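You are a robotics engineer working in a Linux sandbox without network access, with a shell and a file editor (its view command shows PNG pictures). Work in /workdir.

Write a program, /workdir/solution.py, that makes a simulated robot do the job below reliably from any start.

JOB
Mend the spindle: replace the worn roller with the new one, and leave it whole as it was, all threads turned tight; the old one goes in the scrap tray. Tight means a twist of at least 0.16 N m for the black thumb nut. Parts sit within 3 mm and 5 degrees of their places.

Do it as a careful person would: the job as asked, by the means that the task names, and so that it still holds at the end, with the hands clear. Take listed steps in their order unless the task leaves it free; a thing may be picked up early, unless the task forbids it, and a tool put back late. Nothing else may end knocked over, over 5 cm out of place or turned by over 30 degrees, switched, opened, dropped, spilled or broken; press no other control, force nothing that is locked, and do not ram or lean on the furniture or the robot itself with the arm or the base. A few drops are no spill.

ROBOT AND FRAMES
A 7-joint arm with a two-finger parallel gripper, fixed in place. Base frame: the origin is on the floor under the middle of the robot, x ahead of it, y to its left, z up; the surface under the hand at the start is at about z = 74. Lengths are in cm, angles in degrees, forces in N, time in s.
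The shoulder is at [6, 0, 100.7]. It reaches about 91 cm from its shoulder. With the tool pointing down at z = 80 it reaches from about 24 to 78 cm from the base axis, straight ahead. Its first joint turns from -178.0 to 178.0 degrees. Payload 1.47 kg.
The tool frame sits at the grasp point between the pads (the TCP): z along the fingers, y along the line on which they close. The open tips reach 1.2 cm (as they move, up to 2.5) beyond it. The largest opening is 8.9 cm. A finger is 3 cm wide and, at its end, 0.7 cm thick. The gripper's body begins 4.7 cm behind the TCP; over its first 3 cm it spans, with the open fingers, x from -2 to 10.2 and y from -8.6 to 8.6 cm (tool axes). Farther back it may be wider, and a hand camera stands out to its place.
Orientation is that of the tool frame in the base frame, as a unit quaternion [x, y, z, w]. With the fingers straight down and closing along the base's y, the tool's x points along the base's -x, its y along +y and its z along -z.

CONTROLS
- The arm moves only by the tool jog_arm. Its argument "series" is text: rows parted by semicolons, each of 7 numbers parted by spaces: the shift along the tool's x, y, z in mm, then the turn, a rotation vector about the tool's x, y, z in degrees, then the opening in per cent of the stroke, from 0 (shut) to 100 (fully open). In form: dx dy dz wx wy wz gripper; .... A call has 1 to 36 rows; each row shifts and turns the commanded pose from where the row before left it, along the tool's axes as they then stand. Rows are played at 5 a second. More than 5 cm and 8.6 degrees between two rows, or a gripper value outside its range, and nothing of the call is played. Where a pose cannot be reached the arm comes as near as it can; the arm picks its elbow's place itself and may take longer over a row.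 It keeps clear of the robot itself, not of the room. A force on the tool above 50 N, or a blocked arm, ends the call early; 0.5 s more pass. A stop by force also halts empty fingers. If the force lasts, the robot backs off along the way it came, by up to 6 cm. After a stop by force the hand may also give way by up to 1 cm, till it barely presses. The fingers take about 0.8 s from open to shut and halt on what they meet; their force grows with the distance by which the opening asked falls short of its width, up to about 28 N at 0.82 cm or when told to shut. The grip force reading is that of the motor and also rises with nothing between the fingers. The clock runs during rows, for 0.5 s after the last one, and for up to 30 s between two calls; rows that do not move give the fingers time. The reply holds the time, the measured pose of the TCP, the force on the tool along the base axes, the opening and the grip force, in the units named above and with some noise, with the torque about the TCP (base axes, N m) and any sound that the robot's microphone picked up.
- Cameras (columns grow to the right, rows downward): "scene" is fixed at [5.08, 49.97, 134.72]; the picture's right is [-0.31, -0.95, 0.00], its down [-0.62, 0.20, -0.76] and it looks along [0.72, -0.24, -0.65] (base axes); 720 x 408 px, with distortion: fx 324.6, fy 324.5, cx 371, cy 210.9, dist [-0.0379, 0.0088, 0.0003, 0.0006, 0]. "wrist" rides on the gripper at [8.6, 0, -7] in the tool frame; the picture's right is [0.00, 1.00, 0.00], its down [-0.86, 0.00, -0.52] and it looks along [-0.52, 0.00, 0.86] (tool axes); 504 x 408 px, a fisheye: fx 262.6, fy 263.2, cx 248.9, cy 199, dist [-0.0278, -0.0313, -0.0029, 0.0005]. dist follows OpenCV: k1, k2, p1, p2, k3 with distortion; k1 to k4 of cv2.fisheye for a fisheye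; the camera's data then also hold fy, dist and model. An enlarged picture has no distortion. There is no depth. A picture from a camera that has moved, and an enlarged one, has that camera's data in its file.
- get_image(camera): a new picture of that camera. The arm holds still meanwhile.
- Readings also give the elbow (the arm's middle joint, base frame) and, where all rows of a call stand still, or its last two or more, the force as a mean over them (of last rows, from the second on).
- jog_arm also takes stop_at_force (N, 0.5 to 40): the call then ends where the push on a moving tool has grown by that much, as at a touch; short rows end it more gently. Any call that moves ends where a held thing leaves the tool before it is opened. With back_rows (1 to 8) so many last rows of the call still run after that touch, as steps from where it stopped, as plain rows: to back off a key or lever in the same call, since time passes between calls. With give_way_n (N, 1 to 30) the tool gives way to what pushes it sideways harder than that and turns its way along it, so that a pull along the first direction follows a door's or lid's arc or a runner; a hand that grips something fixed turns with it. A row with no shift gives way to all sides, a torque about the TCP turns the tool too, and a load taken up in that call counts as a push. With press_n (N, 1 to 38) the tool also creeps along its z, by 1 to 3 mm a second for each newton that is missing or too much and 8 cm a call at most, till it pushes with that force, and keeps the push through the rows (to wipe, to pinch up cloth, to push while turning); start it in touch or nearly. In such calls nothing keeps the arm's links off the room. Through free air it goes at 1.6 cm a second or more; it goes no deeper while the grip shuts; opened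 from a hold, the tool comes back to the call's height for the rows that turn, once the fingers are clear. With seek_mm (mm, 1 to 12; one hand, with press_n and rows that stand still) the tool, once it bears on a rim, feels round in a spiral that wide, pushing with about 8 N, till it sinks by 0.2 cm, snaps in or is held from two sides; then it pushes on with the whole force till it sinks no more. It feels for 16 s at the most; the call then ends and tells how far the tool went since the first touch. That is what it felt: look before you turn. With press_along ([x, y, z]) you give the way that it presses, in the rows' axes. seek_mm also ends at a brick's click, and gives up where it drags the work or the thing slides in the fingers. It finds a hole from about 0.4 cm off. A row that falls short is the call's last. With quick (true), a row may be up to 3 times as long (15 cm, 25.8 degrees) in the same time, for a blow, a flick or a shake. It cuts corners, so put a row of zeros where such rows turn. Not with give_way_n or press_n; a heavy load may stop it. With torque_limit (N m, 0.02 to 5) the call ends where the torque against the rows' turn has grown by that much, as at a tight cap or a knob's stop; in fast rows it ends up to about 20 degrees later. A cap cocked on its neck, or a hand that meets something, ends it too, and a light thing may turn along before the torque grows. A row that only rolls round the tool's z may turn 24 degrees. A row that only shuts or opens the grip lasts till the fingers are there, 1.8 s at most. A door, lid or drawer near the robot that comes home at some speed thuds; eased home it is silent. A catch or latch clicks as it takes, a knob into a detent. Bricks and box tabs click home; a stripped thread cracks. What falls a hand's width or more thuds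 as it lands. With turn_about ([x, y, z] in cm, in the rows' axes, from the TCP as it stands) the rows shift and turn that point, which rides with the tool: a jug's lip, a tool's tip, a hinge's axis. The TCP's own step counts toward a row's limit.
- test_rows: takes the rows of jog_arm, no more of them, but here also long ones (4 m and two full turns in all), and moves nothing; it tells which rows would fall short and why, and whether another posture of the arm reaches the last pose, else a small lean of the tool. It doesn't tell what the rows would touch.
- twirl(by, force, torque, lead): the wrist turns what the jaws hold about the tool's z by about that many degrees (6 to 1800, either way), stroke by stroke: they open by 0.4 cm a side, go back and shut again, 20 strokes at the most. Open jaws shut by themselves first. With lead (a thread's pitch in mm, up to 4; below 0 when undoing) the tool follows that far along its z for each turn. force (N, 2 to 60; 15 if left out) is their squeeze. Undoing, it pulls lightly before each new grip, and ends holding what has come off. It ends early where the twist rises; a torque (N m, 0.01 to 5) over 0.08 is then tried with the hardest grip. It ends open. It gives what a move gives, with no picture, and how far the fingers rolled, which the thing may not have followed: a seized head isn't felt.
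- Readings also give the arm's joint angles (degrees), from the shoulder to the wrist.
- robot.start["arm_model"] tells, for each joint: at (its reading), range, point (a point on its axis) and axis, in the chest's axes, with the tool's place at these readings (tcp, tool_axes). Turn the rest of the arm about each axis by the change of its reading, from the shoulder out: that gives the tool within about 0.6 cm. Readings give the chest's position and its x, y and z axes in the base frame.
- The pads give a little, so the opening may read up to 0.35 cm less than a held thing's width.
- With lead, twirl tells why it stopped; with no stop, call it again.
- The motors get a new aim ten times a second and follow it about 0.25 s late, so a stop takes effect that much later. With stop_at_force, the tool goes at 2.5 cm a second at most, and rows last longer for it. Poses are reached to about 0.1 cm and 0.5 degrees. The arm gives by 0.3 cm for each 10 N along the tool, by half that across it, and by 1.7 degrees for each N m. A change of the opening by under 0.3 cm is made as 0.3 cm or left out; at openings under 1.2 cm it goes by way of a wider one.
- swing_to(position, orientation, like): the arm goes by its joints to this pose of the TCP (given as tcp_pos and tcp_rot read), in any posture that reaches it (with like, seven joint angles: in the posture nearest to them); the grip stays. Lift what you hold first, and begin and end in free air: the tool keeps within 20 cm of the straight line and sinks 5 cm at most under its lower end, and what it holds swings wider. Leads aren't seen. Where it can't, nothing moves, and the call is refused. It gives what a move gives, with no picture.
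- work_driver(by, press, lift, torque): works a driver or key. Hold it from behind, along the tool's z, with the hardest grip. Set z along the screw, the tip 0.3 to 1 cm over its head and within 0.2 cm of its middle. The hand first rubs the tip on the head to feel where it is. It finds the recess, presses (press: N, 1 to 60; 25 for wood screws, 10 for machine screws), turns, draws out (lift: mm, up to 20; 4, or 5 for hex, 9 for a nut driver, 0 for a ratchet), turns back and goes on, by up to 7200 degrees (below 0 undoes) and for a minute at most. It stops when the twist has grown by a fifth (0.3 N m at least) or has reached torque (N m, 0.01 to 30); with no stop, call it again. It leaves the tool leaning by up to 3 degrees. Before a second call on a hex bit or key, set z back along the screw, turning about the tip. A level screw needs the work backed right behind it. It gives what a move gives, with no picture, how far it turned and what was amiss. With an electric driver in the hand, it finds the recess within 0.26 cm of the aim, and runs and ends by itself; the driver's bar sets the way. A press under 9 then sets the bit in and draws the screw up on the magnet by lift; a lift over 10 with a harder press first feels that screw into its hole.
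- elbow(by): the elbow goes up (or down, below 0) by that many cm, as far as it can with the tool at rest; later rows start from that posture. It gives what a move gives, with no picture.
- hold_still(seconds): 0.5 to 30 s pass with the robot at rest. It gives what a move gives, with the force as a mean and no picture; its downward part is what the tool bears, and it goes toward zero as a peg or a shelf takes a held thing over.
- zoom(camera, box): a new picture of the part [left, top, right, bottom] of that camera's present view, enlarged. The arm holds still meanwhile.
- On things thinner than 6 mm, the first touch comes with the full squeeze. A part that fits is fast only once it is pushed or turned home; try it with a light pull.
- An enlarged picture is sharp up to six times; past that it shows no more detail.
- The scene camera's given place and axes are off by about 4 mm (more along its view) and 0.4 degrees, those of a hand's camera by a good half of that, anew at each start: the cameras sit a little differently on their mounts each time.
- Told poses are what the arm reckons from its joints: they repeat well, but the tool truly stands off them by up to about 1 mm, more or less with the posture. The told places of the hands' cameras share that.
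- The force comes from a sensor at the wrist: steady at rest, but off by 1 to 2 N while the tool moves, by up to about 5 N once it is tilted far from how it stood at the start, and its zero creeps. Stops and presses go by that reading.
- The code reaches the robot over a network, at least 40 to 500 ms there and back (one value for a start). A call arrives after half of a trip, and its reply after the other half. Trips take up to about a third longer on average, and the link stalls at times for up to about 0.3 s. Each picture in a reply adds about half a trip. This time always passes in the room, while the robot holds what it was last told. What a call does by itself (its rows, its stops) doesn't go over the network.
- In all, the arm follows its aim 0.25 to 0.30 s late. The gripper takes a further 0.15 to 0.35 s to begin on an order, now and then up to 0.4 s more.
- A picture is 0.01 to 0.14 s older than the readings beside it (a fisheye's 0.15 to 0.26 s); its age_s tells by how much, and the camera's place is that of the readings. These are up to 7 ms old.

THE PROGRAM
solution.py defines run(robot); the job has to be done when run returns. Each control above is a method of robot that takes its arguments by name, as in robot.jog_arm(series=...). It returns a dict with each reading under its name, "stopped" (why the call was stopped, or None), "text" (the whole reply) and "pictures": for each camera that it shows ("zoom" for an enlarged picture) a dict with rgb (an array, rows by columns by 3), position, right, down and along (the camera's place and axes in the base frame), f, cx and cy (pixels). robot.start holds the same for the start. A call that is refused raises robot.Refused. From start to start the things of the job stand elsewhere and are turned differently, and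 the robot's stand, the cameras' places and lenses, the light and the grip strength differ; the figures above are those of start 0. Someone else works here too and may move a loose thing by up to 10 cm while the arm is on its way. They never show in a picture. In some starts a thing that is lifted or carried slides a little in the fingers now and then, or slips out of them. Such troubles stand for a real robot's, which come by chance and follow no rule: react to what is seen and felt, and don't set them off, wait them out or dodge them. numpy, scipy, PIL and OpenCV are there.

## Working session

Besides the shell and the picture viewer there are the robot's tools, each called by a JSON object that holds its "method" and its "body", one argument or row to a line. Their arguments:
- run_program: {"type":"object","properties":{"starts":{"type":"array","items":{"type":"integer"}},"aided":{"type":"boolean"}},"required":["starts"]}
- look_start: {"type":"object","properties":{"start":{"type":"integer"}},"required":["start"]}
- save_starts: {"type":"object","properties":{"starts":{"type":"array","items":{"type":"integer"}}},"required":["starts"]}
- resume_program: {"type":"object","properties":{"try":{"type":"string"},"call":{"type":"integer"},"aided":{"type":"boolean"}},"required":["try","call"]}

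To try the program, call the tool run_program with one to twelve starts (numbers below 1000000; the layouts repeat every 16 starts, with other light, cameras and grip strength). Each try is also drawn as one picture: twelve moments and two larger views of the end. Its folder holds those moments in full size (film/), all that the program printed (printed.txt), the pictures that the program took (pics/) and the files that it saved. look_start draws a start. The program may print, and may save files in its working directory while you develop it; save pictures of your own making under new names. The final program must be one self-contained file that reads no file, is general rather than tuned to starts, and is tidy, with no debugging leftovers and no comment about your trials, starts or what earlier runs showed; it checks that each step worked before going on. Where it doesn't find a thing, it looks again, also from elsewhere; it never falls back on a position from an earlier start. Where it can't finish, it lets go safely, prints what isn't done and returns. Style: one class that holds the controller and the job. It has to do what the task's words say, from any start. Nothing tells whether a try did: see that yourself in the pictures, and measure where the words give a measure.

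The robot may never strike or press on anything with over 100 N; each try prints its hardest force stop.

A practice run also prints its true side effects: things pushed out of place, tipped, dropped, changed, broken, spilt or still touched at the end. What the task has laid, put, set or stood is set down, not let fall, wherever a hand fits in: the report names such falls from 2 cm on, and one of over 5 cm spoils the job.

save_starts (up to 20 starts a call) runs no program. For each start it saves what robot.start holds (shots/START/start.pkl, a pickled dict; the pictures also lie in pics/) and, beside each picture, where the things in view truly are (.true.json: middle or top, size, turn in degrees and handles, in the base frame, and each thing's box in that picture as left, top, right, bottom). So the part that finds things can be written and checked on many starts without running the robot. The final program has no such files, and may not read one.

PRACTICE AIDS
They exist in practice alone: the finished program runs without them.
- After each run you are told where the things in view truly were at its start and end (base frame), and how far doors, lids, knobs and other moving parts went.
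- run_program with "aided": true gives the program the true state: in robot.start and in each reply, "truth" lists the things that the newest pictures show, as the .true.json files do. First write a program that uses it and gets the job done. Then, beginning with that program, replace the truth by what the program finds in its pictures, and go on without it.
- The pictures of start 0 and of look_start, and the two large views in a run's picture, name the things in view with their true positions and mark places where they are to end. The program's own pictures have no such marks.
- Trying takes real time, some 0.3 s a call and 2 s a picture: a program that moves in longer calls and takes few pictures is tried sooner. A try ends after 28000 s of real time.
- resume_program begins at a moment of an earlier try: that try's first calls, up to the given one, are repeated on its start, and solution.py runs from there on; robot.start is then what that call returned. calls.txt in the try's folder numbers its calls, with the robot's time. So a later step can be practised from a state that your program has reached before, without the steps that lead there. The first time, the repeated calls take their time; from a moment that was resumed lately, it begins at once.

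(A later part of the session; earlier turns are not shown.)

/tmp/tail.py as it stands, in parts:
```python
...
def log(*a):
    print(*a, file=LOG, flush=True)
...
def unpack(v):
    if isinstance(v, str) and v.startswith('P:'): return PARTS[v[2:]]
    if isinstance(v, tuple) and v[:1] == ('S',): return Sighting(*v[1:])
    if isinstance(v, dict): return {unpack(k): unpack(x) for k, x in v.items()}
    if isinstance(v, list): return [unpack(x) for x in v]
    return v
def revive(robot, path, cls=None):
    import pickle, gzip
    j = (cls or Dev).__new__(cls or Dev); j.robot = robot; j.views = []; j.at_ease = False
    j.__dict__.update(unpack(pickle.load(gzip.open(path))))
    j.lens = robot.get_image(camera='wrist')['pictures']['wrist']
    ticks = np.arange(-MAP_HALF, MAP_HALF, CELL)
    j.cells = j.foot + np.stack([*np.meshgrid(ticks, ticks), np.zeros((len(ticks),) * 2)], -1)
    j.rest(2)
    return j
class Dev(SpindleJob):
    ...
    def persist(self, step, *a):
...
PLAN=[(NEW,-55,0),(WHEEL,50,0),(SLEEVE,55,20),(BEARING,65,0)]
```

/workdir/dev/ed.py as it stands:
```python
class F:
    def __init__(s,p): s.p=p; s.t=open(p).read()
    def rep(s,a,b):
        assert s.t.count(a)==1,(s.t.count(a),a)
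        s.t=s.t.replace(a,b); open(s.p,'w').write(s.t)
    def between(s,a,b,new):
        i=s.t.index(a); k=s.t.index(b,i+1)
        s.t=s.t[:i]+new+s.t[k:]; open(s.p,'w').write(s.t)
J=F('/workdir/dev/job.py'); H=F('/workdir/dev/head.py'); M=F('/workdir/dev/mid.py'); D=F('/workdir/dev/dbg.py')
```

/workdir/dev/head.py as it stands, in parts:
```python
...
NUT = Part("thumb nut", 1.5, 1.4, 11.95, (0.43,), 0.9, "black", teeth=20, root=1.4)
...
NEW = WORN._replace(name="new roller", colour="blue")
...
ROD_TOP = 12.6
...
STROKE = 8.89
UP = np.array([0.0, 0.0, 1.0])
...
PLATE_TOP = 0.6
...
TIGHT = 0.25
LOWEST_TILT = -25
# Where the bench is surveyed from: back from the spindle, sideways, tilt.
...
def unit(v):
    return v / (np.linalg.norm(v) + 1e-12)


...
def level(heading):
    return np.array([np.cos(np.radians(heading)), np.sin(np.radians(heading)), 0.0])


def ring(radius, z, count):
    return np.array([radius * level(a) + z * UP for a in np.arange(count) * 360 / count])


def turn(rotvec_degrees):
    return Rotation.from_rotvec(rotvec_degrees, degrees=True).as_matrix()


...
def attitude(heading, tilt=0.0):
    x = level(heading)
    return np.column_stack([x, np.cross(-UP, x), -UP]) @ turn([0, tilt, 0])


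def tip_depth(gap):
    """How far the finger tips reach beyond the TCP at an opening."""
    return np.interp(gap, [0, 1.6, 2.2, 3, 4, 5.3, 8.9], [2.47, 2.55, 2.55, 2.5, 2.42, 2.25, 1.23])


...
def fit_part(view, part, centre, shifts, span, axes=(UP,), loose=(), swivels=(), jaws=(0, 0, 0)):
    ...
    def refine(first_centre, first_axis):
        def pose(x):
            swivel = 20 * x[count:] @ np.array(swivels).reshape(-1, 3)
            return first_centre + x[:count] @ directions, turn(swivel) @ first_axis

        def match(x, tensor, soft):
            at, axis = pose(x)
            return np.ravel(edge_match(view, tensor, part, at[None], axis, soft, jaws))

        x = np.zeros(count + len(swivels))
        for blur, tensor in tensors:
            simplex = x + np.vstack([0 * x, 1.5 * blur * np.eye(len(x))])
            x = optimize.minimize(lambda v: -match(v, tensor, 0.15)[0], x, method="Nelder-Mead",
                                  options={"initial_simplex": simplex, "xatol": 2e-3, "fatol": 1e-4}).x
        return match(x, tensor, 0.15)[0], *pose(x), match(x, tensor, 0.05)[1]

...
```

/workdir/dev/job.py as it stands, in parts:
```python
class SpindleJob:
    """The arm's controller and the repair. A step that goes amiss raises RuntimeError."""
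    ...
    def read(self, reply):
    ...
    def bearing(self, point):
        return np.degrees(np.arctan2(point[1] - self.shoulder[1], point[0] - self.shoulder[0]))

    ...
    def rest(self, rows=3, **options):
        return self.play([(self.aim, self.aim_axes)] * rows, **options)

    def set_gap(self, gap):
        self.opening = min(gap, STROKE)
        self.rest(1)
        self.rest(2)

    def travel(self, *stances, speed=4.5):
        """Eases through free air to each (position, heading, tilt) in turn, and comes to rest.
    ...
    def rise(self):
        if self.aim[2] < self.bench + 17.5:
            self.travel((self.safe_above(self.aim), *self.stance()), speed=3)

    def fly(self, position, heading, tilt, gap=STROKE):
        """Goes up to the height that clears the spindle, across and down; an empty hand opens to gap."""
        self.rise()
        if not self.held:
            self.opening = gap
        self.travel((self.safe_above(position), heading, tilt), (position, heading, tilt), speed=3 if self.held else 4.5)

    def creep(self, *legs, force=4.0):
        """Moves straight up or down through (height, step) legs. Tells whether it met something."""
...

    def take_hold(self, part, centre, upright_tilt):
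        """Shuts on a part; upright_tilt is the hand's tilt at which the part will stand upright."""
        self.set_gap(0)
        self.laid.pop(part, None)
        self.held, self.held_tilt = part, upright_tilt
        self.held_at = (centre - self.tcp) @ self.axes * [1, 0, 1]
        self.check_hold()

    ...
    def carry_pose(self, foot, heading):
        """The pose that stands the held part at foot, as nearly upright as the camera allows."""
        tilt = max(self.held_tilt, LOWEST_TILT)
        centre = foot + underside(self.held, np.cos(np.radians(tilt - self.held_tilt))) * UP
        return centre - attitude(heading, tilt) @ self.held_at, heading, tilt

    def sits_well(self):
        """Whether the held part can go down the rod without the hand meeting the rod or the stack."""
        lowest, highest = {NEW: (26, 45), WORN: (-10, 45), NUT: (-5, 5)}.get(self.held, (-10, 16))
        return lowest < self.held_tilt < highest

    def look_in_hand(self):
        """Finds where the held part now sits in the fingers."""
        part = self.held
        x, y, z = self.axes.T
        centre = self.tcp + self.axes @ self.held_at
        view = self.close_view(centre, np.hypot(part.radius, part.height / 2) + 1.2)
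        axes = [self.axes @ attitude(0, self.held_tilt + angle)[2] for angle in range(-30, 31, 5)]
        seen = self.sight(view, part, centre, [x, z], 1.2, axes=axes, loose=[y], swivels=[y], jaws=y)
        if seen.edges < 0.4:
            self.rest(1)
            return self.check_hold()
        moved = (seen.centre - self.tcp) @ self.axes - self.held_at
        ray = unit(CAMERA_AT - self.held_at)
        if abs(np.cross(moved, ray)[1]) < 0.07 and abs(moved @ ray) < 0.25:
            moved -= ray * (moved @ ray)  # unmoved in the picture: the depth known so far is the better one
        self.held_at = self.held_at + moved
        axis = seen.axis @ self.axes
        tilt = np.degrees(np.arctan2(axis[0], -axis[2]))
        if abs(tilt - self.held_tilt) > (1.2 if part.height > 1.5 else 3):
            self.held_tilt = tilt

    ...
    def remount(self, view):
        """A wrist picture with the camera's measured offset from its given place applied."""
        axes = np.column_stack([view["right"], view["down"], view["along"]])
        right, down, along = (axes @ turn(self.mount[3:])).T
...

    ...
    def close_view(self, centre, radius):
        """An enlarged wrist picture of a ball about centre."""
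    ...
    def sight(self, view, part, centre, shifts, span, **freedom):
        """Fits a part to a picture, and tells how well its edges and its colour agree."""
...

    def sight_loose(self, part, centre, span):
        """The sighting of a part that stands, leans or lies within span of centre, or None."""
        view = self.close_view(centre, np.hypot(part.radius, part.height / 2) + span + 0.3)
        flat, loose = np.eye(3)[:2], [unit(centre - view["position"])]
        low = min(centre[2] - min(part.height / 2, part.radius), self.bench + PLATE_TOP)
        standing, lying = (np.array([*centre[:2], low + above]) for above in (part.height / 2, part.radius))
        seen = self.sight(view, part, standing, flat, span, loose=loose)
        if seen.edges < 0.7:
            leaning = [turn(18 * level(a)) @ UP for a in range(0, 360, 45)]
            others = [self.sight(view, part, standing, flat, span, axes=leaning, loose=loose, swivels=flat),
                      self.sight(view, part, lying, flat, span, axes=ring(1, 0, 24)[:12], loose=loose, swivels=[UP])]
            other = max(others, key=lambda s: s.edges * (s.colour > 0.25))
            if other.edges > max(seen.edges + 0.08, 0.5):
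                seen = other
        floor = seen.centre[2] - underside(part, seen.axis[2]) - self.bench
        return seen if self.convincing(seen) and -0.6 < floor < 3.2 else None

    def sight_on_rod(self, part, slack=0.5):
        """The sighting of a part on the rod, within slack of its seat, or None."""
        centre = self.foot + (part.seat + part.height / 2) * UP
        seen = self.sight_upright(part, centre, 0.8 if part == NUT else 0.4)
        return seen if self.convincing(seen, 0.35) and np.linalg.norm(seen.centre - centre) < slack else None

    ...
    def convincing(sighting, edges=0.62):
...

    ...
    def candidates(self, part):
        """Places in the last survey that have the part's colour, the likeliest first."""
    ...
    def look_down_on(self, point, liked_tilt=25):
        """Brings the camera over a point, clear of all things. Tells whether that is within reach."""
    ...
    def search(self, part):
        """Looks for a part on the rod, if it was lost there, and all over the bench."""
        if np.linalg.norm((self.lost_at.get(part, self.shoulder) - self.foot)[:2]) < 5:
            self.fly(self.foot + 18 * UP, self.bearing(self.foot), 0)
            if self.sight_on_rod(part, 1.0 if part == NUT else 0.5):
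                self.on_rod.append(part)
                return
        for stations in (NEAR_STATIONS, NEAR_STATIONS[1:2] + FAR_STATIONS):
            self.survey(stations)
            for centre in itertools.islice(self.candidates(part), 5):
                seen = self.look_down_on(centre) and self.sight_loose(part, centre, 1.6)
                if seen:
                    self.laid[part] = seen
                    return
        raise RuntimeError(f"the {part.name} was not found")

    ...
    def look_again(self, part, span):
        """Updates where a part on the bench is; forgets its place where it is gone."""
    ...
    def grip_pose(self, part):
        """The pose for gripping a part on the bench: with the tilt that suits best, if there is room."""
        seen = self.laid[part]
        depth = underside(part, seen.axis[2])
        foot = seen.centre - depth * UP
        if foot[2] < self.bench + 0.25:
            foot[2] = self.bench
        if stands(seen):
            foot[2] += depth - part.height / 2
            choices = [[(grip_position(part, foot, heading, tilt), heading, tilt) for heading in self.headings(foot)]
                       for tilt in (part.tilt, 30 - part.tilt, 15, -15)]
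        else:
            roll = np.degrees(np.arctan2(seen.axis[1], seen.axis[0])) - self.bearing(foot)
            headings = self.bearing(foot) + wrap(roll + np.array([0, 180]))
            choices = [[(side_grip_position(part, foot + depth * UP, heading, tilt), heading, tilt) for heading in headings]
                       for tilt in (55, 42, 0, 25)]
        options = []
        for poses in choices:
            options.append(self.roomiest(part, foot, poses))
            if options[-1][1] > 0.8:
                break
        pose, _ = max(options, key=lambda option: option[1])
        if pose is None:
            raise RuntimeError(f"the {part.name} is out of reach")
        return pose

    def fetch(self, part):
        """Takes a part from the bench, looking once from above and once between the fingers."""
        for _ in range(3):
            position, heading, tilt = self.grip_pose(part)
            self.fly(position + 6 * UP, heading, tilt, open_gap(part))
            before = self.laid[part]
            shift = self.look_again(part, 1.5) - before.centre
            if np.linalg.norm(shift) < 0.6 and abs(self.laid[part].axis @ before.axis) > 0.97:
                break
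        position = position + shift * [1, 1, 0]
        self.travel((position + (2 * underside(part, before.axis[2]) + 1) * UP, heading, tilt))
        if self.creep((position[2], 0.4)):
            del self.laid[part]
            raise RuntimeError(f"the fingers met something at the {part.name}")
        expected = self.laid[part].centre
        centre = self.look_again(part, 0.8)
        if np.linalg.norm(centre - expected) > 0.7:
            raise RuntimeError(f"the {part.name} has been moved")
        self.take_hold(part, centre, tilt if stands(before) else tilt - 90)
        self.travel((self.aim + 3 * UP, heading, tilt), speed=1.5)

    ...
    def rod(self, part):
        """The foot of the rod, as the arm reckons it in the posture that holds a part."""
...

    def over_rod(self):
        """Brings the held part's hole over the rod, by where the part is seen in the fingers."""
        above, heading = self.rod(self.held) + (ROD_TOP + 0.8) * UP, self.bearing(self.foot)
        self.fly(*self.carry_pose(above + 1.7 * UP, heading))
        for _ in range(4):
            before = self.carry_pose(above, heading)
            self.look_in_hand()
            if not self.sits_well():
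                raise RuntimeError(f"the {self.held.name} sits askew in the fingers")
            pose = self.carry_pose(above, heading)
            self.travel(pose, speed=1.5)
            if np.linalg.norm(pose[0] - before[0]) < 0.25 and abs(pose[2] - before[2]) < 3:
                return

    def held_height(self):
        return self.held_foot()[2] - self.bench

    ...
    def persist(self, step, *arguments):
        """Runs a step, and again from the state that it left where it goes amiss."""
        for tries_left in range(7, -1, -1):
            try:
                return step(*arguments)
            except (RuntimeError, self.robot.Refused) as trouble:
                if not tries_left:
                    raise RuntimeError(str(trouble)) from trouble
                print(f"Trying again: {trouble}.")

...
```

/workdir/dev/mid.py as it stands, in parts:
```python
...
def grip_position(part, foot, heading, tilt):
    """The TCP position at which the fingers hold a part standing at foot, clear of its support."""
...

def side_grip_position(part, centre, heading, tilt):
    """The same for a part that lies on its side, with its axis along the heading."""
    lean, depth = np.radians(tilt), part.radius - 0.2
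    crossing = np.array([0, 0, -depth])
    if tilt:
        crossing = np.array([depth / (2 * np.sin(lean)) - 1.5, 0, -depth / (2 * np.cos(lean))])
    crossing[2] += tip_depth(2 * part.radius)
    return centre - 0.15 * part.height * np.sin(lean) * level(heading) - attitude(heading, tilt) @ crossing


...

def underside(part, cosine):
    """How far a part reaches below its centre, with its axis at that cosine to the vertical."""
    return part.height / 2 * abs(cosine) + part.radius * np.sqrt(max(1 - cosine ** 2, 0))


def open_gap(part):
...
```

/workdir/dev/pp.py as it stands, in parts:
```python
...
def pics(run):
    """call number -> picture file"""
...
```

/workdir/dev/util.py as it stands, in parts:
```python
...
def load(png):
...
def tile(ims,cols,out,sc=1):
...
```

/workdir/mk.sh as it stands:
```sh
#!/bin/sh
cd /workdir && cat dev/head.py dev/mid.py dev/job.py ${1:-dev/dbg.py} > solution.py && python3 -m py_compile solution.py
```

```bash
cd /workdir && cat > /tmp/e.py <<'E'
import sys; sys.path.insert(0,'/workdir/dev')
from ed import *
H.rep('''            x = optimize.minimize(lambda v: -match(v, tensor, 0.15)[0], x, method="Nelder-Mead",
''','''            x = optimize.minimize(lambda v: -match(v, tensor, 0.15)[0], x, method="Nelder-Mead",
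                                  bounds=[(-1.5, 1.5)] * len(x),
''')
J.rep("-0.6 < floor < 3.2","-0.6 < floor < 1.6")
J.rep('''            for centre in itertools.islice(self.candidates(part), 5):
                seen = self.look_down_on(centre) and self.sight_loose(part, centre, 1.6)
                if seen:
                    self.laid[part] = seen
                    return
''','''            found = []
            for centre in itertools.islice(self.candidates(part), 5):
                seen = self.look_down_on(centre) and self.sight_loose(part, centre, 1.6)
                if seen:
                    found.append(seen)
                    if seen.edges > 0.74:
                        break
            if found:
                self.laid[part] = max(found, key=lambda sighting: sighting.edges)
                return
''')
E
python3 /tmp/e.py
python3 - <<'E'
import re,glob,numpy as np
for f in sorted(glob.glob('/workdir/runs/01[67]*/log.txt')):
    L=open(f).read().split('\n'); out=[]
    for i,l in enumerate(L[:-1]):
        m=re.match(r'\s+\[(\d+)\] t\d+ sight (.*?) c\[(.*?)\] d\[(.*?)\] ax\[(.*?)\] e([\d.]+)',l)
        if m and L[i+1].startswith('  held'):
            d=np.array(m[4].split(),float); a=np.array(m[5].split(),float)
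            if np.linalg.norm(d)>0.13 or np.hypot(*a[:2])>0.03: out.append(f'{m[1]} {m[2]} d{d} ax{a[:2]} e{m[6]} {L[i+1]}')
    sl=[re.findall(r'height (\S+) seat (\S+)',l)[0] for l in L if 'slide_on' in l]
    print(f.split('/')[-2],'slides',len(sl),'misses',[(h,s) for h,s in sl if float(h)>float(s)+0.4 and s!='11.95'],'nut',[h for h,s in sl if s=='11.95'],'twist',[l.split()[1] for l in L if l.startswith('  twist')])
    for o in out: print('     ',o)
E
```

```text
016_start1 slides 7 misses [] nut ['12.41'] twist ['-0.01', '0.28']
016_start2 slides 8 misses [('12.22', '10.7'), ('12.16', '10.7')] nut ['12.49'] twist ['0.01', '0.18', '0.25', '0.23', '0.28']
      257 drive gear d[-0.36 -0.07 -0.23] ax[0.11 0.02] e0.38   held [-0.38  0.    2.31] 6.9
      259 drive gear d[-0.04 -0.02 -0.12] ax[-0.04 -0.01] e0.36   held [-0.35  0.02  2.34] 6.9
016_start3 slides 9 misses [] nut ['12.47', '12.48', '12.45'] twist ['0.00', '0.23', '0.22', '0.24', '0.43']
016_start5 slides 7 misses [] nut ['12.54'] twist ['-0.04', '0.13', '0.15', '0.15', '0.10', '0.08', '0.08', '0.12', '0.01', '0.08', '-0.03', '0.03', '-0.11', '-0.02', '0.22', '0.23']
016_start6 slides 7 misses [] nut ['12.49'] twist ['0.01', '0.26', '0.27']
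016_start8 slides 7 misses [] nut ['12.35'] twist ['0.01', '0.31']
      244 ball bearing d[0.   0.03 0.16] ax[-0.02  0.01] e0.86   held [ 0.   -0.03  2.04] 0
      299 drive gear d[-0.1   0.05 -0.09] ax[ 0.04 -0.  ] e0.36   held [-0.01 -0.04  2.24] 0
017_start16 slides 7 misses [] nut ['12.53'] twist ['0.01', '0.25', '0.21', '0.16', '0.20', '0.22', '0.09', '0.27']
017_start20 slides 7 misses [] nut ['12.45'] twist ['-0.04', '0.26']
017_start23 slides 7 misses [] nut ['12.44'] twist ['0.00', '0.28']
017_start25 slides 7 misses [] nut ['12.54'] twist ['-0.01', '0.13', '-0.00', '-0.01', '-0.03', '-0.08', '-0.04', '0.10', '0.11', '0.17', '0.16', '0.17', '0.46']
017_start26 slides 7 misses [] nut ['12.46'] twist ['-0.01', '0.27']
017_start27 slides 9 misses [('12.36', '5.6'), ('12.37', '10.7')] nut ['12.44'] twist ['0.02', '0.07', '-0.10', '-0.08', '0.13', '0.08', '0.16', '0.21', '0.23', '0.23', '0.24', '0.30']
017_start28 slides 7 misses [] nut ['12.48'] twist ['-0.01', '0.29']
017_start29 slides 0 misses [] nut [] twist []
017_start30 slides 8 misses [] nut ['12.49', '12.49'] twist ['0.00', '0.06', '0.05', '-0.01', '-0.03', '0.07', '0.14', '0.20', '0.21', '0.22', '0.20', '0.26']
017_start31 slides 7 misses [] nut ['12.53'] twist ['0.02', '0.09', '0.04', '-0.08', '0.13', '0.19', '0.20', '0.24', '0.25', '0.29']
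```

```bash
cd /workdir && cat > /tmp/e.py <<'E'
import sys; sys.path.insert(0,'/workdir/dev')
from ed import *
J.rep('''        low = min(centre[2] - min(part.height / 2, part.radius), self.bench + PLATE_TOP)
''','''        support = self.bench + (ROD_TOP - 0.4 if centre[2] > self.bench + ROD_TOP - 1 else 0)
        low = min(centre[2] - min(part.height / 2, part.radius), support + PLATE_TOP)
''')
J.rep("underside(part, seen.axis[2]) - self.bench\n        return seen if","underside(part, seen.axis[2]) - support\n        return seen if")
J.rep('''        """Looks for a part on the rod, if it was lost there, and all over the bench."""
        if np.linalg.norm((self.lost_at.get(part, self.shoulder) - self.foot)[:2]) < 5:
            self.fly(self.foot + 18 * UP, self.bearing(self.foot), 0)
            if self.sight_on_rod(part, 1.0 if part == NUT else 0.5):
                self.on_rod.append(part)
                return
''','''        """Looks for a part on the rod and on its tip, if it was lost there, and all over the bench."""
        if np.linalg.norm((self.lost_at.get(part, self.shoulder) - self.foot)[:2]) < 5:
            self.fly(self.foot + 20 * UP, self.bearing(self.foot), 0)
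            if self.sight_on_rod(part, 1.0 if part == NUT else 0.5):
                self.on_rod.append(part)
                return
            seen = self.sight_loose(part, self.foot + (ROD_TOP + part.height / 2) * UP, 0.8)
            if seen:
                self.laid[part] = seen
                return
''')
E
python3 /tmp/e.py
cat > dev/x5.py <<'E'
def drop(j, part, direction, off, height):
    h = j.bearing(j.foot)
    j.over_rod()
    j.travel(j.carry_pose(j.rod(part) + off * level(h + direction) + (ROD_TOP + height) * UP, h))
    log(f'DROP {part.name} dir {direction} off {off}')
    j.lost_at[part] = j.tcp
    j.held = None; j.set_gap(STROKE); j.rest(5)
def run(robot):
    j = revive(robot, '/workdir/runs/017_start28/state_157.gz')
    try:
        for part, direction, off, height in PLAN:
            j.persist(j.take, part)
            drop(j, part, direction, off, height)
            j.persist(j.screw_on) if part == NUT else j.persist(j.put_on, part)
            log('RECOVERED', part.name, j.held_tilt)
    except RuntimeError as e:
        print('FAILED', e)
    j.persist(j.withdraw)
E
(cat dev/dbg.py dev/x5.py; echo "PLAN=[(NEW,0,0.08,2.5),(WHEEL,90,.2,.8),(SLEEVE,0,.1,2.5),(BEARING,180,.25,.8),(COLLAR,0,.15,2.5),(GEAR,-90,.3,.8),(NUT,0,.1,2.5)]") > /tmp/tail.py && ./mk.sh /tmp/tail.py
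```

```text
(no output)
```

{"method": "resume_program", "body": {
  "try": "017_start28",
  "call": 156
}}

```text
start 28: the program ran to its end; ended at 1091 s after 271 calls; force stops 0; side effects: none; picture: runs/020_start28/film.png
truly, at the start (base frame, cm): new roller middle [71.0, 1.8, 75.4], turned -33.0 degrees; green guide wheel middle [67.2, 10.6, 80.1], turned -45.0 degrees; brass sleeve middle [67.2, 10.6, 81.5], turned -45.0 degrees; ball bearing middle [67.2, 10.6, 82.9], turned -45.0 degrees; orange collar middle [67.2, 10.6, 84.1], turned -45.0 degrees; white drive gear middle [67.2, 10.6, 85.3], turned -45.0 degrees; black thumb nut middle [67.2, 10.6, 86.7], turned -45.0 degrees; worn roller middle [67.2, 10.6, 78.2], turned -45.0 degrees; scrap tray top [49.1, 10.3, 74.4], turned -45.0 degrees
truly, at the end (base frame, cm): new roller middle [68.0, 11.0, 87.3], turned -85.0 degrees; green guide wheel middle [56.2, 22.1, 74.5], turned -76.0 degrees; brass sleeve middle [57.7, 6.6, 74.9], turned -93.0 degrees; ball bearing middle [65.7, -1.0, 74.5], turned -56.0 degrees; orange collar middle [58.8, 16.1, 74.6], turned -53.0 degrees; white drive gear middle [63.6, 20.1, 74.6], turned 54.0 degrees; black thumb nut middle [61.1, 2.6, 74.7], turned -38.0 degrees; worn roller middle [49.2, 10.4, 75.8], turned -87.0 degrees; scrap tray top [49.2, 10.3, 74.4], turned -45.0 degrees; scrap tray middle [49.2, 10.3, 75.2], turned -45.0 degrees; feed spindle leaflet middle [84.8, 22.9, 87.3], turned -49.0 degrees
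truly, parts that move: teal box inner wall turns from 90 (shut) to 0 (open) degrees: 0 at the start, 0 to 0 on the way, 0 at the end; teal box right front ear turns from 90 (shut) to 0 (open) degrees: -0 at the start, -0 to -0 on the way, -0 at the end; teal box wall top turns from 90 (shut) to 0 (open) degrees: -0 at the start, -0 to -0 on the way, -0 at the end; door lever turns from 0 (shut) to 40 (open) degrees: -0 at the start, -0 to -0 on the way, -0 at the end
Trying again: the new roller was not found.
Trying again: the new roller was not found.
Trying again: the new roller was not found.
Trying again: the new roller was not found.
Trying again: the new roller was not found.
Trying again: the new roller was not found.
Trying again: the new roller was not found.
FAILED the new roller was not found
```

```bash
cd /workdir && cut -c1-130 $(ls -d runs/* | tail -1)/log.txt | awk '/DROP/{p=1} p{print} /RECOVERED/{p=0}' | head -90
```

```text
DROP new roller dir 0 off 0.08
[19] t507 STEP put_on new roller
  [21] t510 sight new roller c[67.89 11.13 79.4 ] d[0.76 0.56 1.24] ax[0. 0. 1.] e0.18 col0.21
  [22] t510 sight new roller c[68.15 11.3  88.2 ] d[1.01 0.73 0.24] ax[0. 0. 1.] e0.26 col0.76
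  [22] t510 sight new roller c[68.33 10.99 88.51] d[1.19 0.42 0.55] ax[ 0.04 -0.28  0.96] e0.27 col0.67
  [22] t510 sight new roller c[67.49 10.28 88.05] d[ 0.35 -0.3  -0.01] ax[0.7  0.72 0.  ] e0.35 col0.50
  [30] t527 sight new roller c[88.57 -5.28 73.9 ] d[ 1.94 -0.86 -1.46] ax[0. 0. 1.] e0.25 col0.00
  [30] t527 sight new roller c[88.04 -4.87 75.27] d[ 1.4  -0.44 -0.09] ax[-0.27  0.14  0.95] e0.33 col0.00
  [30] t527 sight new roller c[88.59 -5.42 75.36] d[ 1.95 -0.99 -0.1 ] ax[0.68 0.74 0.  ] e0.42 col0.00
  [32] t533 sight new roller c[ 87.98 -26.71  75.3 ] d[ 0.34 -1.79 -0.06] ax[0. 0. 1.] e0.15 col0.00
  [32] t533 sight new roller c[ 86.34 -25.94  75.33] d[-1.3  -1.01 -0.03] ax[-0.28  0.02  0.96] e0.17 col0.00
  [32] t533 sight new roller c[ 89.76 -26.33  74.98] d[ 2.13 -1.4  -0.48] ax[-0.63  0.77  0.  ] e0.30 col0.00
  [34] t538 sight new roller c[80.71 -9.69 75.38] d[ 1.57 -1.77  0.02] ax[0. 0. 1.] e0.30 col0.00
  [34] t538 sight new roller c[80.69 -9.65 75.33] d[ 1.55 -1.72 -0.03] ax[-0.31 -0.01  0.95] e0.42 col0.00
  [34] t538 sight new roller c[80.77 -9.58 75.33] d[ 1.63 -1.65 -0.13] ax[-0.7   0.72  0.  ] e0.38 col0.00
  [46] t564 sight new roller c[73.18  5.16 75.48] d[-1.46  1.59  0.12] ax[0. 0. 1.] e0.05 col0.00
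  [46] t564 sight new roller c[73.2   5.17 75.22] d[-1.44  1.6  -0.14] ax[-0.19 -0.2   0.96] e0.06 col0.00
  [46] t564 sight new roller c[72.99  5.19 75.44] d[-1.65  1.62 -0.02] ax[-0.52  0.86  0.  ] e0.09 col0.00
  [48] t569 sight new roller c[71.06 11.93 73.91] d[-0.58 -0.14 -1.45] ax[0. 0. 1.] e0.38 col0.38
  [48] t569 sight new roller c[71.29 11.85 74.85] d[-0.34 -0.22 -0.51] ax[-0.27  0.03  0.96] e0.44 col0.38
  [48] t569 sight new roller c[70.04 12.83 75.98] d[-1.6   0.76  0.52] ax[-0.97  0.23  0.  ] e0.34 col0.54
  [50] t574 sight new roller c[72.53 20.62 75.31] d[ 1.39  1.55 -0.05] ax[0. 0. 1.] e0.07 col0.00
  [50] t574 sight new roller c[72.64 19.38 75.29] d[ 1.5   0.31 -0.07] ax[-0.34 -0.05  0.94] e0.17 col0.00
  [50] t574 sight new roller c[71.57 20.57 75.31] d[ 0.43  1.5  -0.15] ax[-0.66  0.75  0.  ] e0.25 col0.00
  [52] t580 sight new roller c[ 73.7  -15.83  76.03] d[ 1.06 -1.4   0.67] ax[0. 0. 1.] e0.25 col0.00
  [52] t580 sight new roller c[ 73.98 -15.98  75.4 ] d[ 1.34 -1.55  0.04] ax[ 0.17 -0.24  0.96] e0.28 col0.00
  [52] t580 sight new roller c[ 74.28 -16.41  75.18] d[ 1.64 -1.98 -0.28] ax[0.72 0.69 0.  ] e0.56 col0.00
[52] t580 TROUBLE the new roller was not found [ 62.55 -12.21  93.1 ]
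[52] t580 STEP put_on new roller
  [54] t586 sight new roller c[68.13 11.1  77.54] d[ 0.99  0.53 -0.62] ax[0. 0. 1.] e0.27 col0.00
  [55] t586 sight new roller c[68.12 11.33 88.13] d[0.98 0.76 0.17] ax[0. 0. 1.] e0.25 col0.75
  [55] t586 sight new roller c[67.49 10.97 87.5 ] d[ 0.36  0.4  -0.46] ax[0.12 0.26 0.96] e0.30 col0.83
  [55] t586 sight new roller c[67.5  10.28 88.09] d[ 0.36 -0.29  0.03] ax[0.7  0.71 0.  ] e0.34 col0.50
  [63] t603 sight new roller c[88.09 -4.86 75.27] d[ 0.95 -1.43 -0.09] ax[0. 0. 1.] e0.24 col0.00
  [63] t603 sight new roller c[89.02 -5.75 74.32] d[ 1.88 -2.32 -1.04] ax[-0.15  0.1   0.98] e0.37 col0.00
  [63] t603 sight new roller c[89.15 -5.87 74.97] d[ 2.01 -2.44 -0.49] ax[0.7  0.71 0.  ] e0.60 col0.00
  [65] t609 sight new roller c[80.89 -9.75 74.11] d[ 1.76 -1.82 -1.25] ax[0. 0. 1.] e0.31 col0.00
  [65] t609 sight new roller c[80.74 -9.65 75.3 ] d[ 1.6  -1.73 -0.06] ax[-0.31 -0.01  0.95] e0.41 col0.00
  [65] t609 sight new roller c[80.51 -9.46 76.4 ] d[ 1.37 -1.53  0.94] ax[-0.84  0.54  0.  ] e0.39 col0.00
  [67] t616 sight new roller c[42.92 -2.31 75.17] d[-1.72 -0.89 -0.19] ax[0. 0. 1.] e0.16 col0.00
  [67] t616 sight new roller c[43.02 -2.65 74.23] d[-1.62 -1.23 -1.13] ax[-0.14 -0.06  0.99] e0.32 col0.00
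  [67] t616 sight new roller c[42.99 -2.47 75.44] d[-1.65 -1.04 -0.02] ax[-0.7   0.71  0.  ] e0.46 col0.00
  [79] t641 sight new roller c[73.58  5.15 75.32] d[-1.56  1.58 -0.04] ax[0. 0. 1.] e0.04 col0.00
  [79] t641 sight new roller c[73.54  5.21 75.21] d[-1.6   1.64 -0.15] ax[-0.13 -0.09  0.99] e0.03 col0.00
  [79] t641 sight new roller c[72.74  4.76 75.56] d[-2.4   1.19  0.1 ] ax[-0.47  0.88  0.  ] e0.09 col0.00
  [81] t646 sight new roller c[72.55 20.65 75.27] d[ 1.41  1.58 -0.09] ax[0. 0. 1.] e0.07 col0.00
  [81] t646 sight new roller c[71.8  20.39 75.28] d[ 0.66  1.31 -0.08] ax[-0.19 -0.21  0.96] e0.17 col0.00
  [81] t646 sight new roller c[71.64 20.53 75.36] d[ 0.5   1.45 -0.1 ] ax[-0.66  0.75  0.  ] e0.26 col0.00
  [83] t650 sight new roller c[71.05 11.96 73.9 ] d[-0.59 -0.11 -1.46] ax[0. 0. 1.] e0.38 col0.38
  [83] t650 sight new roller c[71.29 11.87 74.89] d[-0.35 -0.2  -0.47] ax[-0.27  0.02  0.96] e0.45 col0.38
  [83] t650 sight new roller c[70.02 12.84 76.08] d[-1.61  0.76  0.62] ax[-0.97  0.23  0.  ] e0.34 col0.54
  [85] t656 sight new roller c[ 73.78 -15.9   75.7 ] d[ 1.14 -1.48  0.34] ax[0. 0. 1.] e0.25 col0.00
  [85] t656 sight new roller c[ 74.19 -16.21  75.23] d[ 1.55 -1.78 -0.13] ax[ 0.05 -0.25  0.97] e0.27 col0.00
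  [85] t656 sight new roller c[ 74.3  -16.44  75.18] d[ 1.66 -2.01 -0.28] ax[0.72 0.7  0.  ] e0.56 col0.00
[85] t656 TROUBLE the new roller was not found [ 62.53 -12.23  92.94]
[85] t656 STEP put_on new roller
  [87] t663 sight new roller c[67.35 11.17 78.15] d[ 0.21  0.6  -0.01] ax[0. 0. 1.] e0.16 col0.21
  [88] t663 sight new roller c[68.16 11.32 88.17] d[1.02 0.75 0.21] ax[0. 0. 1.] e0.25 col0.75
  [88] t663 sight new roller c[67.55 11.01 87.58] d[ 0.41  0.44 -0.38] ax[0.13 0.27 0.95] e0.30 col0.83
  [88] t663 sight new roller c[67.53 10.29 88.09] d[ 0.39 -0.29  0.03] ax[0.7  0.71 0.  ] e0.34 col0.50
  [96] t680 sight new roller c[88.58 -5.3  73.94] d[ 1.94 -0.87 -1.42] ax[0. 0. 1.] e0.26 col0.00
  [96] t680 sight new roller c[88.   -4.83 75.5 ] d[ 1.36 -0.41  0.14] ax[-0.27  0.13  0.96] e0.32 col0.00
  [96] t680 sight new roller c[89.07 -5.85 75.32] d[ 2.43 -1.42 -0.14] ax[0.69 0.72 0.  ] e0.50 col0.00
  [98] t685 sight new roller c[ 87.97 -26.71  75.34] d[ 0.33 -1.79 -0.02] ax[0. 0. 1.] e0.15 col0.00
  [98] t685 sight new roller c[ 89.15 -25.66  75.36] d[ 1.51 -0.74  0.  ] ax[-0.25  0.19  0.95] e0.19 col0.00
  [98] t685 sight new roller c[ 89.39 -26.61  75.31] d[ 1.75 -1.68 -0.15] ax[-0.66  0.75  0.  ] e0.27 col0.00
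  [110] t712 sight new roller c[73.13  5.09 75.34] d[-1.51  1.52 -0.02] ax[0. 0. 1.] e0.05 col0.00
  [110] t712 sight new roller c[72.59  5.03 75.24] d[-2.05  1.46 -0.12] ax[-0.21 -0.23  0.95] e0.14 col0.00
  [110] t712 sight new roller c[73.02  5.19 75.49] d[-1.61  1.62  0.03] ax[-0.53  0.85  0.  ] e0.10 col0.00
  [112] t717 sight new roller c[71.91 20.64 75.6 ] d[1.27 1.57 0.24] ax[0. 0. 1.] e0.08 col0.00
  [112] t717 sight new roller c[71.84 20.31 75.25] d[ 1.2   1.24 -0.11] ax[-0.21 -0.21  0.96] e0.17 col0.00
  [112] t717 sight new roller c[71.38 20.72 75.47] d[0.74 1.65 0.01] ax[-0.65  0.76  0.  ] e0.25 col0.00
[112] t717 TROUBLE the new roller was not found [60.72 16.21 92.96]
[112] t717 STEP put_on new roller
  [114] t722 sight new roller c[67.39 11.11 78.22] d[0.25 0.54 0.06] ax[0. 0. 1.] e0.16 col0.21
  [115] t722 sight new roller c[68.14 11.31 88.15] d[1.   0.74 0.19] ax[0. 0. 1.] e0.25 col0.75
  [115] t722 sight new roller c[67.54 11.   87.6 ] d[ 0.4   0.43 -0.36] ax[0.13 0.27 0.95] e0.29 col0.83
  [115] t722 sight new roller c[67.52 10.28 88.08] d[ 0.38 -0.3   0.02] ax[0.7  0.72 0.  ] e0.34 col0.50
  [123] t738 sight new roller c[88.58 -5.27 73.9 ] d[ 1.94 -0.84 -1.46] ax[0. 0. 1.] e0.26 col0.00
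  [123] t738 sight new roller c[88.   -4.83 75.46] d[ 1.36 -0.4   0.1 ] ax[-0.26  0.13  0.96] e0.33 col0.00
  [123] t738 sight new roller c[88.73 -5.62 75.98] d[ 2.1  -1.19  0.52] ax[0.7  0.72 0.  ] e0.49 col0.00
  [125] t744 sight new roller c[ 87.98 -26.72  75.36] d[ 0.34 -1.79 -0.  ] ax[0. 0. 1.] e0.14 col0.00
  [125] t744 sight new roller c[ 89.16 -25.69  75.35] d[ 1.53 -0.76 -0.01] ax[-0.24  0.18  0.95] e0.20 col0.00
  [125] t744 sight new roller c[ 89.36 -26.78  75.57] d[ 1.72 -1.85  0.11] ax[-0.72  0.69  0.  ] e0.26 col0.00
  [127] t752 sight new roller c[43.14 -2.25 75.04] d[-1.5  -0.82 -0.32] ax[0. 0. 1.] e0.16 col0.00
  [127] t752 sight new roller c[43.05 -3.05 75.62] d[-1.58 -1.63  0.26] ax[ 0.2  -0.35  0.92] e0.23 col0.00
  [127] t752 sight new roller c[43.03 -2.37 75.43] d[-1.61 -0.94 -0.03] ax[-0.71  0.7   0.  ] e0.46 col0.00
  [139] t777 sight new roller c[73.48  5.1  75.34] d[-1.66  1.53 -0.02] ax[0. 0. 1.] e0.04 col0.00
  [139] t777 sight new roller c[73.37  5.16 75.33] d[-1.76  1.59 -0.03] ax[-0.15 -0.2   0.97] e0.05 col0.00
  [139] t777 sight new roller c[72.68  4.62 75.27] d[-2.46  1.05 -0.19] ax[-0.41  0.91  0.  ] e0.08 col0.00
```

```bash
cd /workdir && python3 - <<'E'
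import sys; sys.path.insert(0,'/workdir/dev')
from pp import *
p=pics('020_start28'); ks=[k for k in sorted(p) if k>156][:12]; print([(k,p[k][-12:]) for k in ks])
tile([load(p[k])['rgb'] for k in ks[3:7]],4,'/tmp/b.png',0.7)
E
head -12 runs/020_start28/log.txt | cut -c1-150
```

```text
[(157, '85_wrist.png'), (160, '188_zoom.png'), (163, '191_zoom.png'), (169, '197_zoom.png'), (176, '205_zoom.png'), (177, '206_zoom.png'), (179, '08_wrist.png'), (181, '10_wrist.png'), (183, '12_wrist.png'), (185, '214_zoom.png'), (187, '217_zoom.png'), (189, '219_zoom.png')]
[3] t476 STEP take new roller
  room 2.3 at [70.72  1.16 77.08] roll 60 tilt 30
  [5] t481 sight new roller c[70.97  1.78 75.32] d[-0.05  0.05  0.03] ax[0. 0. 1.] e0.86 col1.00
  [8] t486 sight new roller c[70.94  1.79 75.38] d[-0.03  0.01  0.06] ax[0. 0. 1.] e0.86 col1.00
  [14] t498 sight new roller c[67.05 10.57 90.47] d[-0.02 -0.02 -0.05] ax[0.01 0.   1.  ] e0.89 col1.00
  held [-0.32  0.01  1.73] 30
DROP new roller dir 0 off 0.08
[19] t507 STEP put_on new roller
  [21] t510 sight new roller c[67.89 11.13 79.4 ] d[0.76 0.56 1.24] ax[0. 0. 1.] e0.18 col0.21
  [22] t510 sight new roller c[68.15 11.3  88.2 ] d[1.01 0.73 0.24] ax[0. 0. 1.] e0.26 col0.76
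  [22] t510 sight new roller c[68.33 10.99 88.51] d[1.19 0.42 0.55] ax[ 0.04 -0.28  0.96] e0.27 col0.67
  [22] t510 sight new roller c[67.49 10.28 88.05] d[ 0.35 -0.3  -0.01] ax[0.7  0.72 0.  ] e0.35 col0.50
```

View /tmp/b.png

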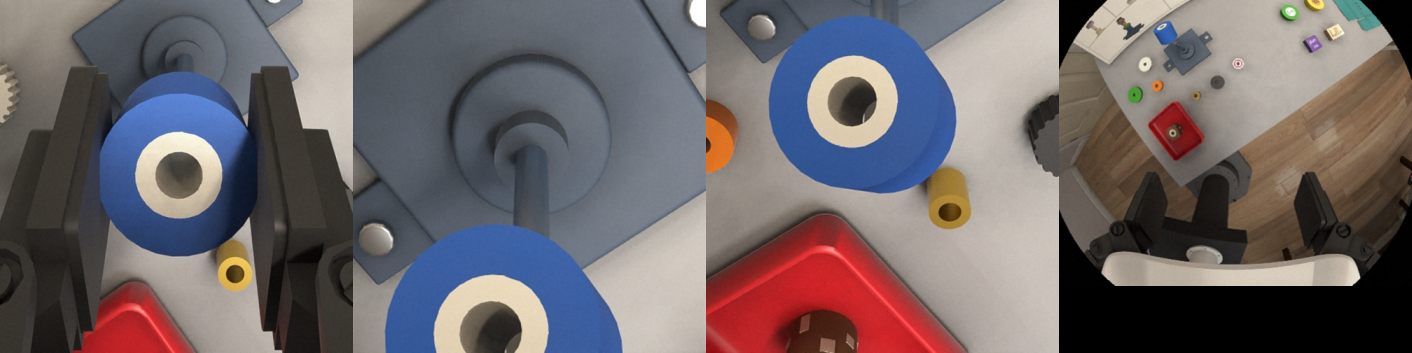

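```bash
cd /workdir && cat > /tmp/e.py <<'E'
import sys; sys.path.insert(0,'/workdir/dev')
from ed import *
J.between("    def sight_loose(","    def sight_on_rod(",'''    def sight_loose(self, part, centre, span):
        """The sighting of a part that stands, leans or lies within span of centre, or None."""
        view = self.close_view(centre, np.hypot(part.radius, part.height / 2) + span + 0.3)
        flat, loose = np.eye(3)[:2], [unit(centre - view["position"])]
        on_tip = centre[2] > self.bench + ROD_TOP - 2
        floor = min(centre[2] - min(part.height / 2, part.radius), self.bench + PLATE_TOP)
        standing, lying = (centre if on_tip else np.array([*centre[:2], floor + above])
                           for above in (part.height / 2, part.radius))
        seen = self.sight(view, part, standing, flat, span, loose=loose)
        if seen.edges < 0.72:
            leaning = [turn(lean * level(a)) @ UP for lean in ((18, 38, 58) if on_tip else (18,))
                       for a in np.linspace(0, 360, 4 + lean // 4, endpoint=False)]
            others = [self.sight(view, part, standing, flat, span, axes=leaning, loose=loose, swivels=flat),
                      self.sight(view, part, lying, flat, span, axes=ring(1, 0, 24)[:12], loose=loose, swivels=[UP])]
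            other = max(others, key=lambda s: s.edges * (s.colour > 0.25))
            if other.edges > seen.edges + 0.06:
                seen = other
        floor = seen.centre[2] - underside(part, seen.axis[2]) - self.bench
        return seen if self.convincing(seen) and (on_tip or -0.6 < floor < 1.6) else None

''')
J.rep("self.foot + (ROD_TOP + part.height / 2) * UP, 0.8)","self.foot + (ROD_TOP + part.height / 4) * UP, 1.5)")
M.between("def side_grip_position(","def underside(",'''def side_grip_position(part, sighting, heading, tilt):
    """The same for a part that leans far or lies on its side, with its axis along the heading."""
    lean, depth = np.radians(tilt), underside(part, sighting.axis[2]) - 0.2
    crossing = np.array([0, 0, -depth])
    if tilt:
        crossing = np.array([depth / (2 * np.sin(lean)) - 1.5, 0, -depth / (2 * np.cos(lean))])
    crossing[2] += tip_depth(2 * part.radius)
    return sighting.centre - 0.15 * part.height * np.sin(lean) * level(heading) - attitude(heading, tilt) @ crossing


def stands(sighting):
    return abs(sighting.axis[2]) > 0.93


def upright_tilt(axis):
    """The hand's tilt at which a held part stands upright, for its axis in the tool frame."""
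    return (np.degrees(np.arctan2(axis[0], -axis[2])) + 120) % 180 - 120


''')
J.rep('''            choices = [[(side_grip_position(part, foot + depth * UP, heading, tilt), heading, tilt) for heading in headings]
''','''            seen = seen._replace(centre=foot + depth * UP)
            choices = [[(side_grip_position(part, seen, heading, tilt), heading, tilt) for heading in headings]
''')
J.rep("self.take_hold(part, centre, tilt if stands(before) else tilt - 90)","self.take_hold(part, centre, tilt if stands(before) else upright_tilt(before.axis @ self.axes))")
J.rep('''    def take_hold(self, part, centre, upright_tilt):
        """Shuts on a part; upright_tilt is the hand's tilt at which the part will stand upright."""''','''    def take_hold(self, part, centre, tilt):
        """Shuts on a part; tilt is the hand's tilt at which the part will stand upright."""''')
J.rep("self.held, self.held_tilt = part, upright_tilt","self.held, self.held_tilt = part, tilt")
J.rep('''        axis = seen.axis @ self.axes
        tilt = np.degrees(np.arctan2(axis[0], -axis[2]))
''','''        tilt = upright_tilt(seen.axis @ self.axes)
''')
J.between("    def over_rod(self):","    def held_height(",'''    def over_rod(self):
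        """Looks how the held part sits in the fingers, and brings its hole over the rod."""
        self.rise()
        self.look_in_hand()
        if not self.sits_well():
            raise RuntimeError(f"the {self.held.name} sits askew in the fingers")
        position, heading, tilt = self.carry_pose(self.rod(self.held) + ROD_TOP * UP, self.bearing(self.foot))
        self.fly(position + 1.8 * UP, heading, tilt)
        self.travel((position + 0.7 * UP, heading, tilt), speed=1.5)

''')
E
python3 /tmp/e.py
(cat dev/dbg.py dev/x5.py; echo "PLAN=[(NEW,0,0.08,2.5),(WHEEL,90,.2,.8),(SLEEVE,0,.1,1.5),(BEARING,180,.25,.8),(COLLAR,0,.15,1.5),(GEAR,-90,.3,.8),(NUT,0,.1,1.5)]") > /tmp/tail.py && sed -i 's/for tries_left in range(7, -1, -1)/for tries_left in range(TRIES - 1, -1, -1)/' dev/job.py && sed -i 's/^LOWEST_TILT = -25/LOWEST_TILT = -25\nTRIES = 8/' dev/head.py && echo "TRIES=3" >> /tmp/tail.py && ./mk.sh /tmp/tail.py
python3 - <<'E'
import sys,time; sys.path.insert(0,'/workdir/dev')
from pp import *
import gzip
src=open('dev/dbg.py').read(); exec(src[src.index('PARTS ='):src.index('def revive')])
j=SpindleJob.__new__(SpindleJob); j.__dict__.update(unpack(pickle.load(gzip.open('runs/020_start28/state_19.gz'))))
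v=j.remount(load(pics('020_start28')[177])); j.close_view=lambda *a:v
t=time.time(); print(j.sight_loose(NEW,j.foot+(ROD_TOP+.7)*UP,1.5),time.time()-t)
E
```

```text
Sighting(centre=array([67.90409114, 10.97755497, 87.19475997]), axis=array([0.5490279 , 0.28127124, 0.78705454]), edges=np.float64(0.8827821953886755), colour=np.float32(1.0)) 5.410298585891724
```

{"method": "resume_program", "body": {
  "try": "017_start28",
  "call": 156
}}

```text
start 28: the program ran to its end; ended at 717 s after 119 calls; force stops 0; side effects: feed wheel on the floor; picture: runs/021_start28/film.png
truly, at the start (base frame, cm): new roller middle [71.0, 1.8, 75.4], turned -33.0 degrees; green guide wheel middle [67.2, 10.6, 80.1], turned -45.0 degrees; brass sleeve middle [67.2, 10.6, 81.5], turned -45.0 degrees; ball bearing middle [67.2, 10.6, 82.9], turned -45.0 degrees; orange collar middle [67.2, 10.6, 84.1], turned -45.0 degrees; white drive gear middle [67.2, 10.6, 85.3], turned -45.0 degrees; black thumb nut middle [67.2, 10.6, 86.7], turned -45.0 degrees; worn roller middle [67.2, 10.6, 78.2], turned -45.0 degrees; scrap tray top [49.1, 10.3, 74.4], turned -45.0 degrees
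truly, at the end (base frame, cm): new roller middle [67.1, 10.6, 78.2], turned -91.0 degrees; brass sleeve middle [57.7, 6.6, 74.9], turned -93.0 degrees; ball bearing middle [65.7, -1.0, 74.5], turned -56.0 degrees; orange collar middle [58.8, 16.1, 74.6], turned -53.0 degrees; white drive gear middle [63.6, 20.1, 74.6], turned 54.0 degrees; black thumb nut middle [61.1, 2.6, 74.7], turned -38.0 degrees; worn roller middle [49.2, 10.4, 75.8], turned -87.0 degrees; scrap tray top [49.2, 10.3, 74.4], turned -45.0 degrees; scrap tray middle [49.2, 10.3, 75.2], turned -45.0 degrees; feed spindle leaflet middle [84.8, 22.9, 87.3], turned -49.0 degrees
truly, parts that move: teal box inner wall turns from 90 (shut) to 0 (open) degrees: 0 at the start, 0 to 0 on the way, 0 at the end; teal box wall top turns from 90 (shut) to 0 (open) degrees: -0 at the start, -0 to -0 on the way, -0 at the end; door lever turns from 0 (shut) to 40 (open) degrees: -0 at the start, -0 to -0 on the way, -0 at the end
Trying again: the guide wheel was not found.
Trying again: the guide wheel was not found.
FAILED the guide wheel was not found
```

```bash
cd /workdir && cut -c1-130 $(ls -d runs/* | tail -1)/log.txt | awk '/DROP/{p=1} p{print} /RECOVERED/{p=0}' | grep -vE "e0\.[0-4]" | head -90
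```

```text
DROP new roller dir 0 off 0.08
[19] t506 STEP put_on new roller
  [21] t509 sight new roller c[67.14 10.58 78.17] d[-0.    0.    0.01] ax[0. 0. 1.] e0.70 col0.88
RECOVERED new roller 30
DROP guide wheel dir 90 off 0.2
[37] t538 STEP put_on guide wheel
[65] t597 TROUBLE the guide wheel was not found [68.92 -8.46 92.91]
[65] t597 STEP put_on guide wheel
[92] t654 TROUBLE the guide wheel was not found [69.9  -7.22 93.  ]
[92] t654 STEP put_on guide wheel
[119] t711 TROUBLE the guide wheel was not found [69.89 -7.24 92.95]
[119] t711 STEP withdraw
```

```bash
cd /workdir && sed -n 170,178p runs/020_start28/calls.txt; cat > dev/x6.py <<'E'
def misgrip(j, part, dtilt, dx, dz):
    pos, h, t = j.grip_pose(part)
    j.fly(pos + 6 * UP, h, t, open_gap(part)); c = j.look_again(part, 1.5)
    foot = np.array([*c[:2], j.bench])
    p = grip_position(part, foot, h, t + dtilt) + dx * level(h) + dz * UP
    j.travel((p + 3 * UP, h, t + dtilt)); j.creep((p[2], 0.4))
    nominal = (c - grip_position(part, foot, h, t)) @ attitude(h, t)
    log('MISGRIP', part.name, 'true', (c - j.tcp) @ j.axes, t + dtilt, 'believed', nominal, t)
    j.take_hold(part, c, t); j.held_at = nominal * [1, 0, 1]
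    j.travel((j.aim + 3 * UP, h, t))
def run(robot):
    j = revive(robot, '/workdir/runs/020_start28/state_19.gz')
    try:
        j.persist(j.put_on, NEW)
        for part, dtilt, dx, dz in PLAN:
            misgrip(j, part, dtilt, dx, dz)
            j.persist(j.screw_on) if part == NUT else j.persist(j.put_on, part)
            log('RECOVERED', part.name, j.held_tilt)
    except RuntimeError as e:
        print('FAILED', e)
    j.persist(j.withdraw)
E
(cat dev/dbg.py dev/x6.py; echo "PLAN=[(WHEEL,6,.5,.2),(SLEEVE,12,0,.6),(BEARING,-15,-.3,.1),(COLLAR,0,.7,.4),(GEAR,3,-.4,.3),(NUT,8,.3,.3)]; TRIES=4") > /tmp/tail.py && ./mk.sh /tmp/tail.py
```

```text
170 501.3 s jog_arm
171 502.8 s jog_arm
172 504.5 s jog_arm
173 505.6 s jog_arm
174 507.3 s jog_arm
175 510.2 s jog_arm
176 510.4 s zoom
177 510.9 s zoom
178 516.3 s jog_arm
```

{"method": "resume_program", "body": {
  "try": "020_start28",
  "call": 174
}}

```text
start 28: the program ran to its end; ended at 1172 s after 291 calls; force stops 0; side effects: none; picture: runs/022_start28/film.png
truly, at the start (base frame, cm): new roller middle [71.0, 1.8, 75.4], turned -33.0 degrees; green guide wheel middle [67.2, 10.6, 80.1], turned -45.0 degrees; brass sleeve middle [67.2, 10.6, 81.5], turned -45.0 degrees; ball bearing middle [67.2, 10.6, 82.9], turned -45.0 degrees; orange collar middle [67.2, 10.6, 84.1], turned -45.0 degrees; white drive gear middle [67.2, 10.6, 85.3], turned -45.0 degrees; black thumb nut middle [67.2, 10.6, 86.7], turned -45.0 degrees; worn roller middle [67.2, 10.6, 78.2], turned -45.0 degrees; scrap tray top [49.1, 10.3, 74.4], turned -45.0 degrees
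truly, at the end (base frame, cm): new roller middle [67.1, 10.6, 78.2], turned -116.0 degrees; green guide wheel middle [67.2, 10.6, 80.1], turned -45.0 degrees; brass sleeve middle [67.2, 10.6, 81.5], turned -45.0 degrees; ball bearing middle [67.2, 10.6, 82.9], turned -60.0 degrees; orange collar middle [67.2, 10.6, 84.1], turned -45.0 degrees; white drive gear middle [67.2, 10.5, 85.3], turned -45.0 degrees; black thumb nut middle [67.2, 10.6, 86.7], turned -118.0 degrees; worn roller middle [49.2, 10.4, 75.8], turned -87.0 degrees; scrap tray top [49.2, 10.3, 74.4], turned -45.0 degrees; scrap tray middle [49.2, 10.3, 75.2], turned -45.0 degrees; feed spindle leaflet middle [84.8, 22.9, 87.3], turned -49.0 degrees
Trying again: the ball bearing sits askew in the fingers.
Trying again: the thumb nut sits askew in the fingers.
```

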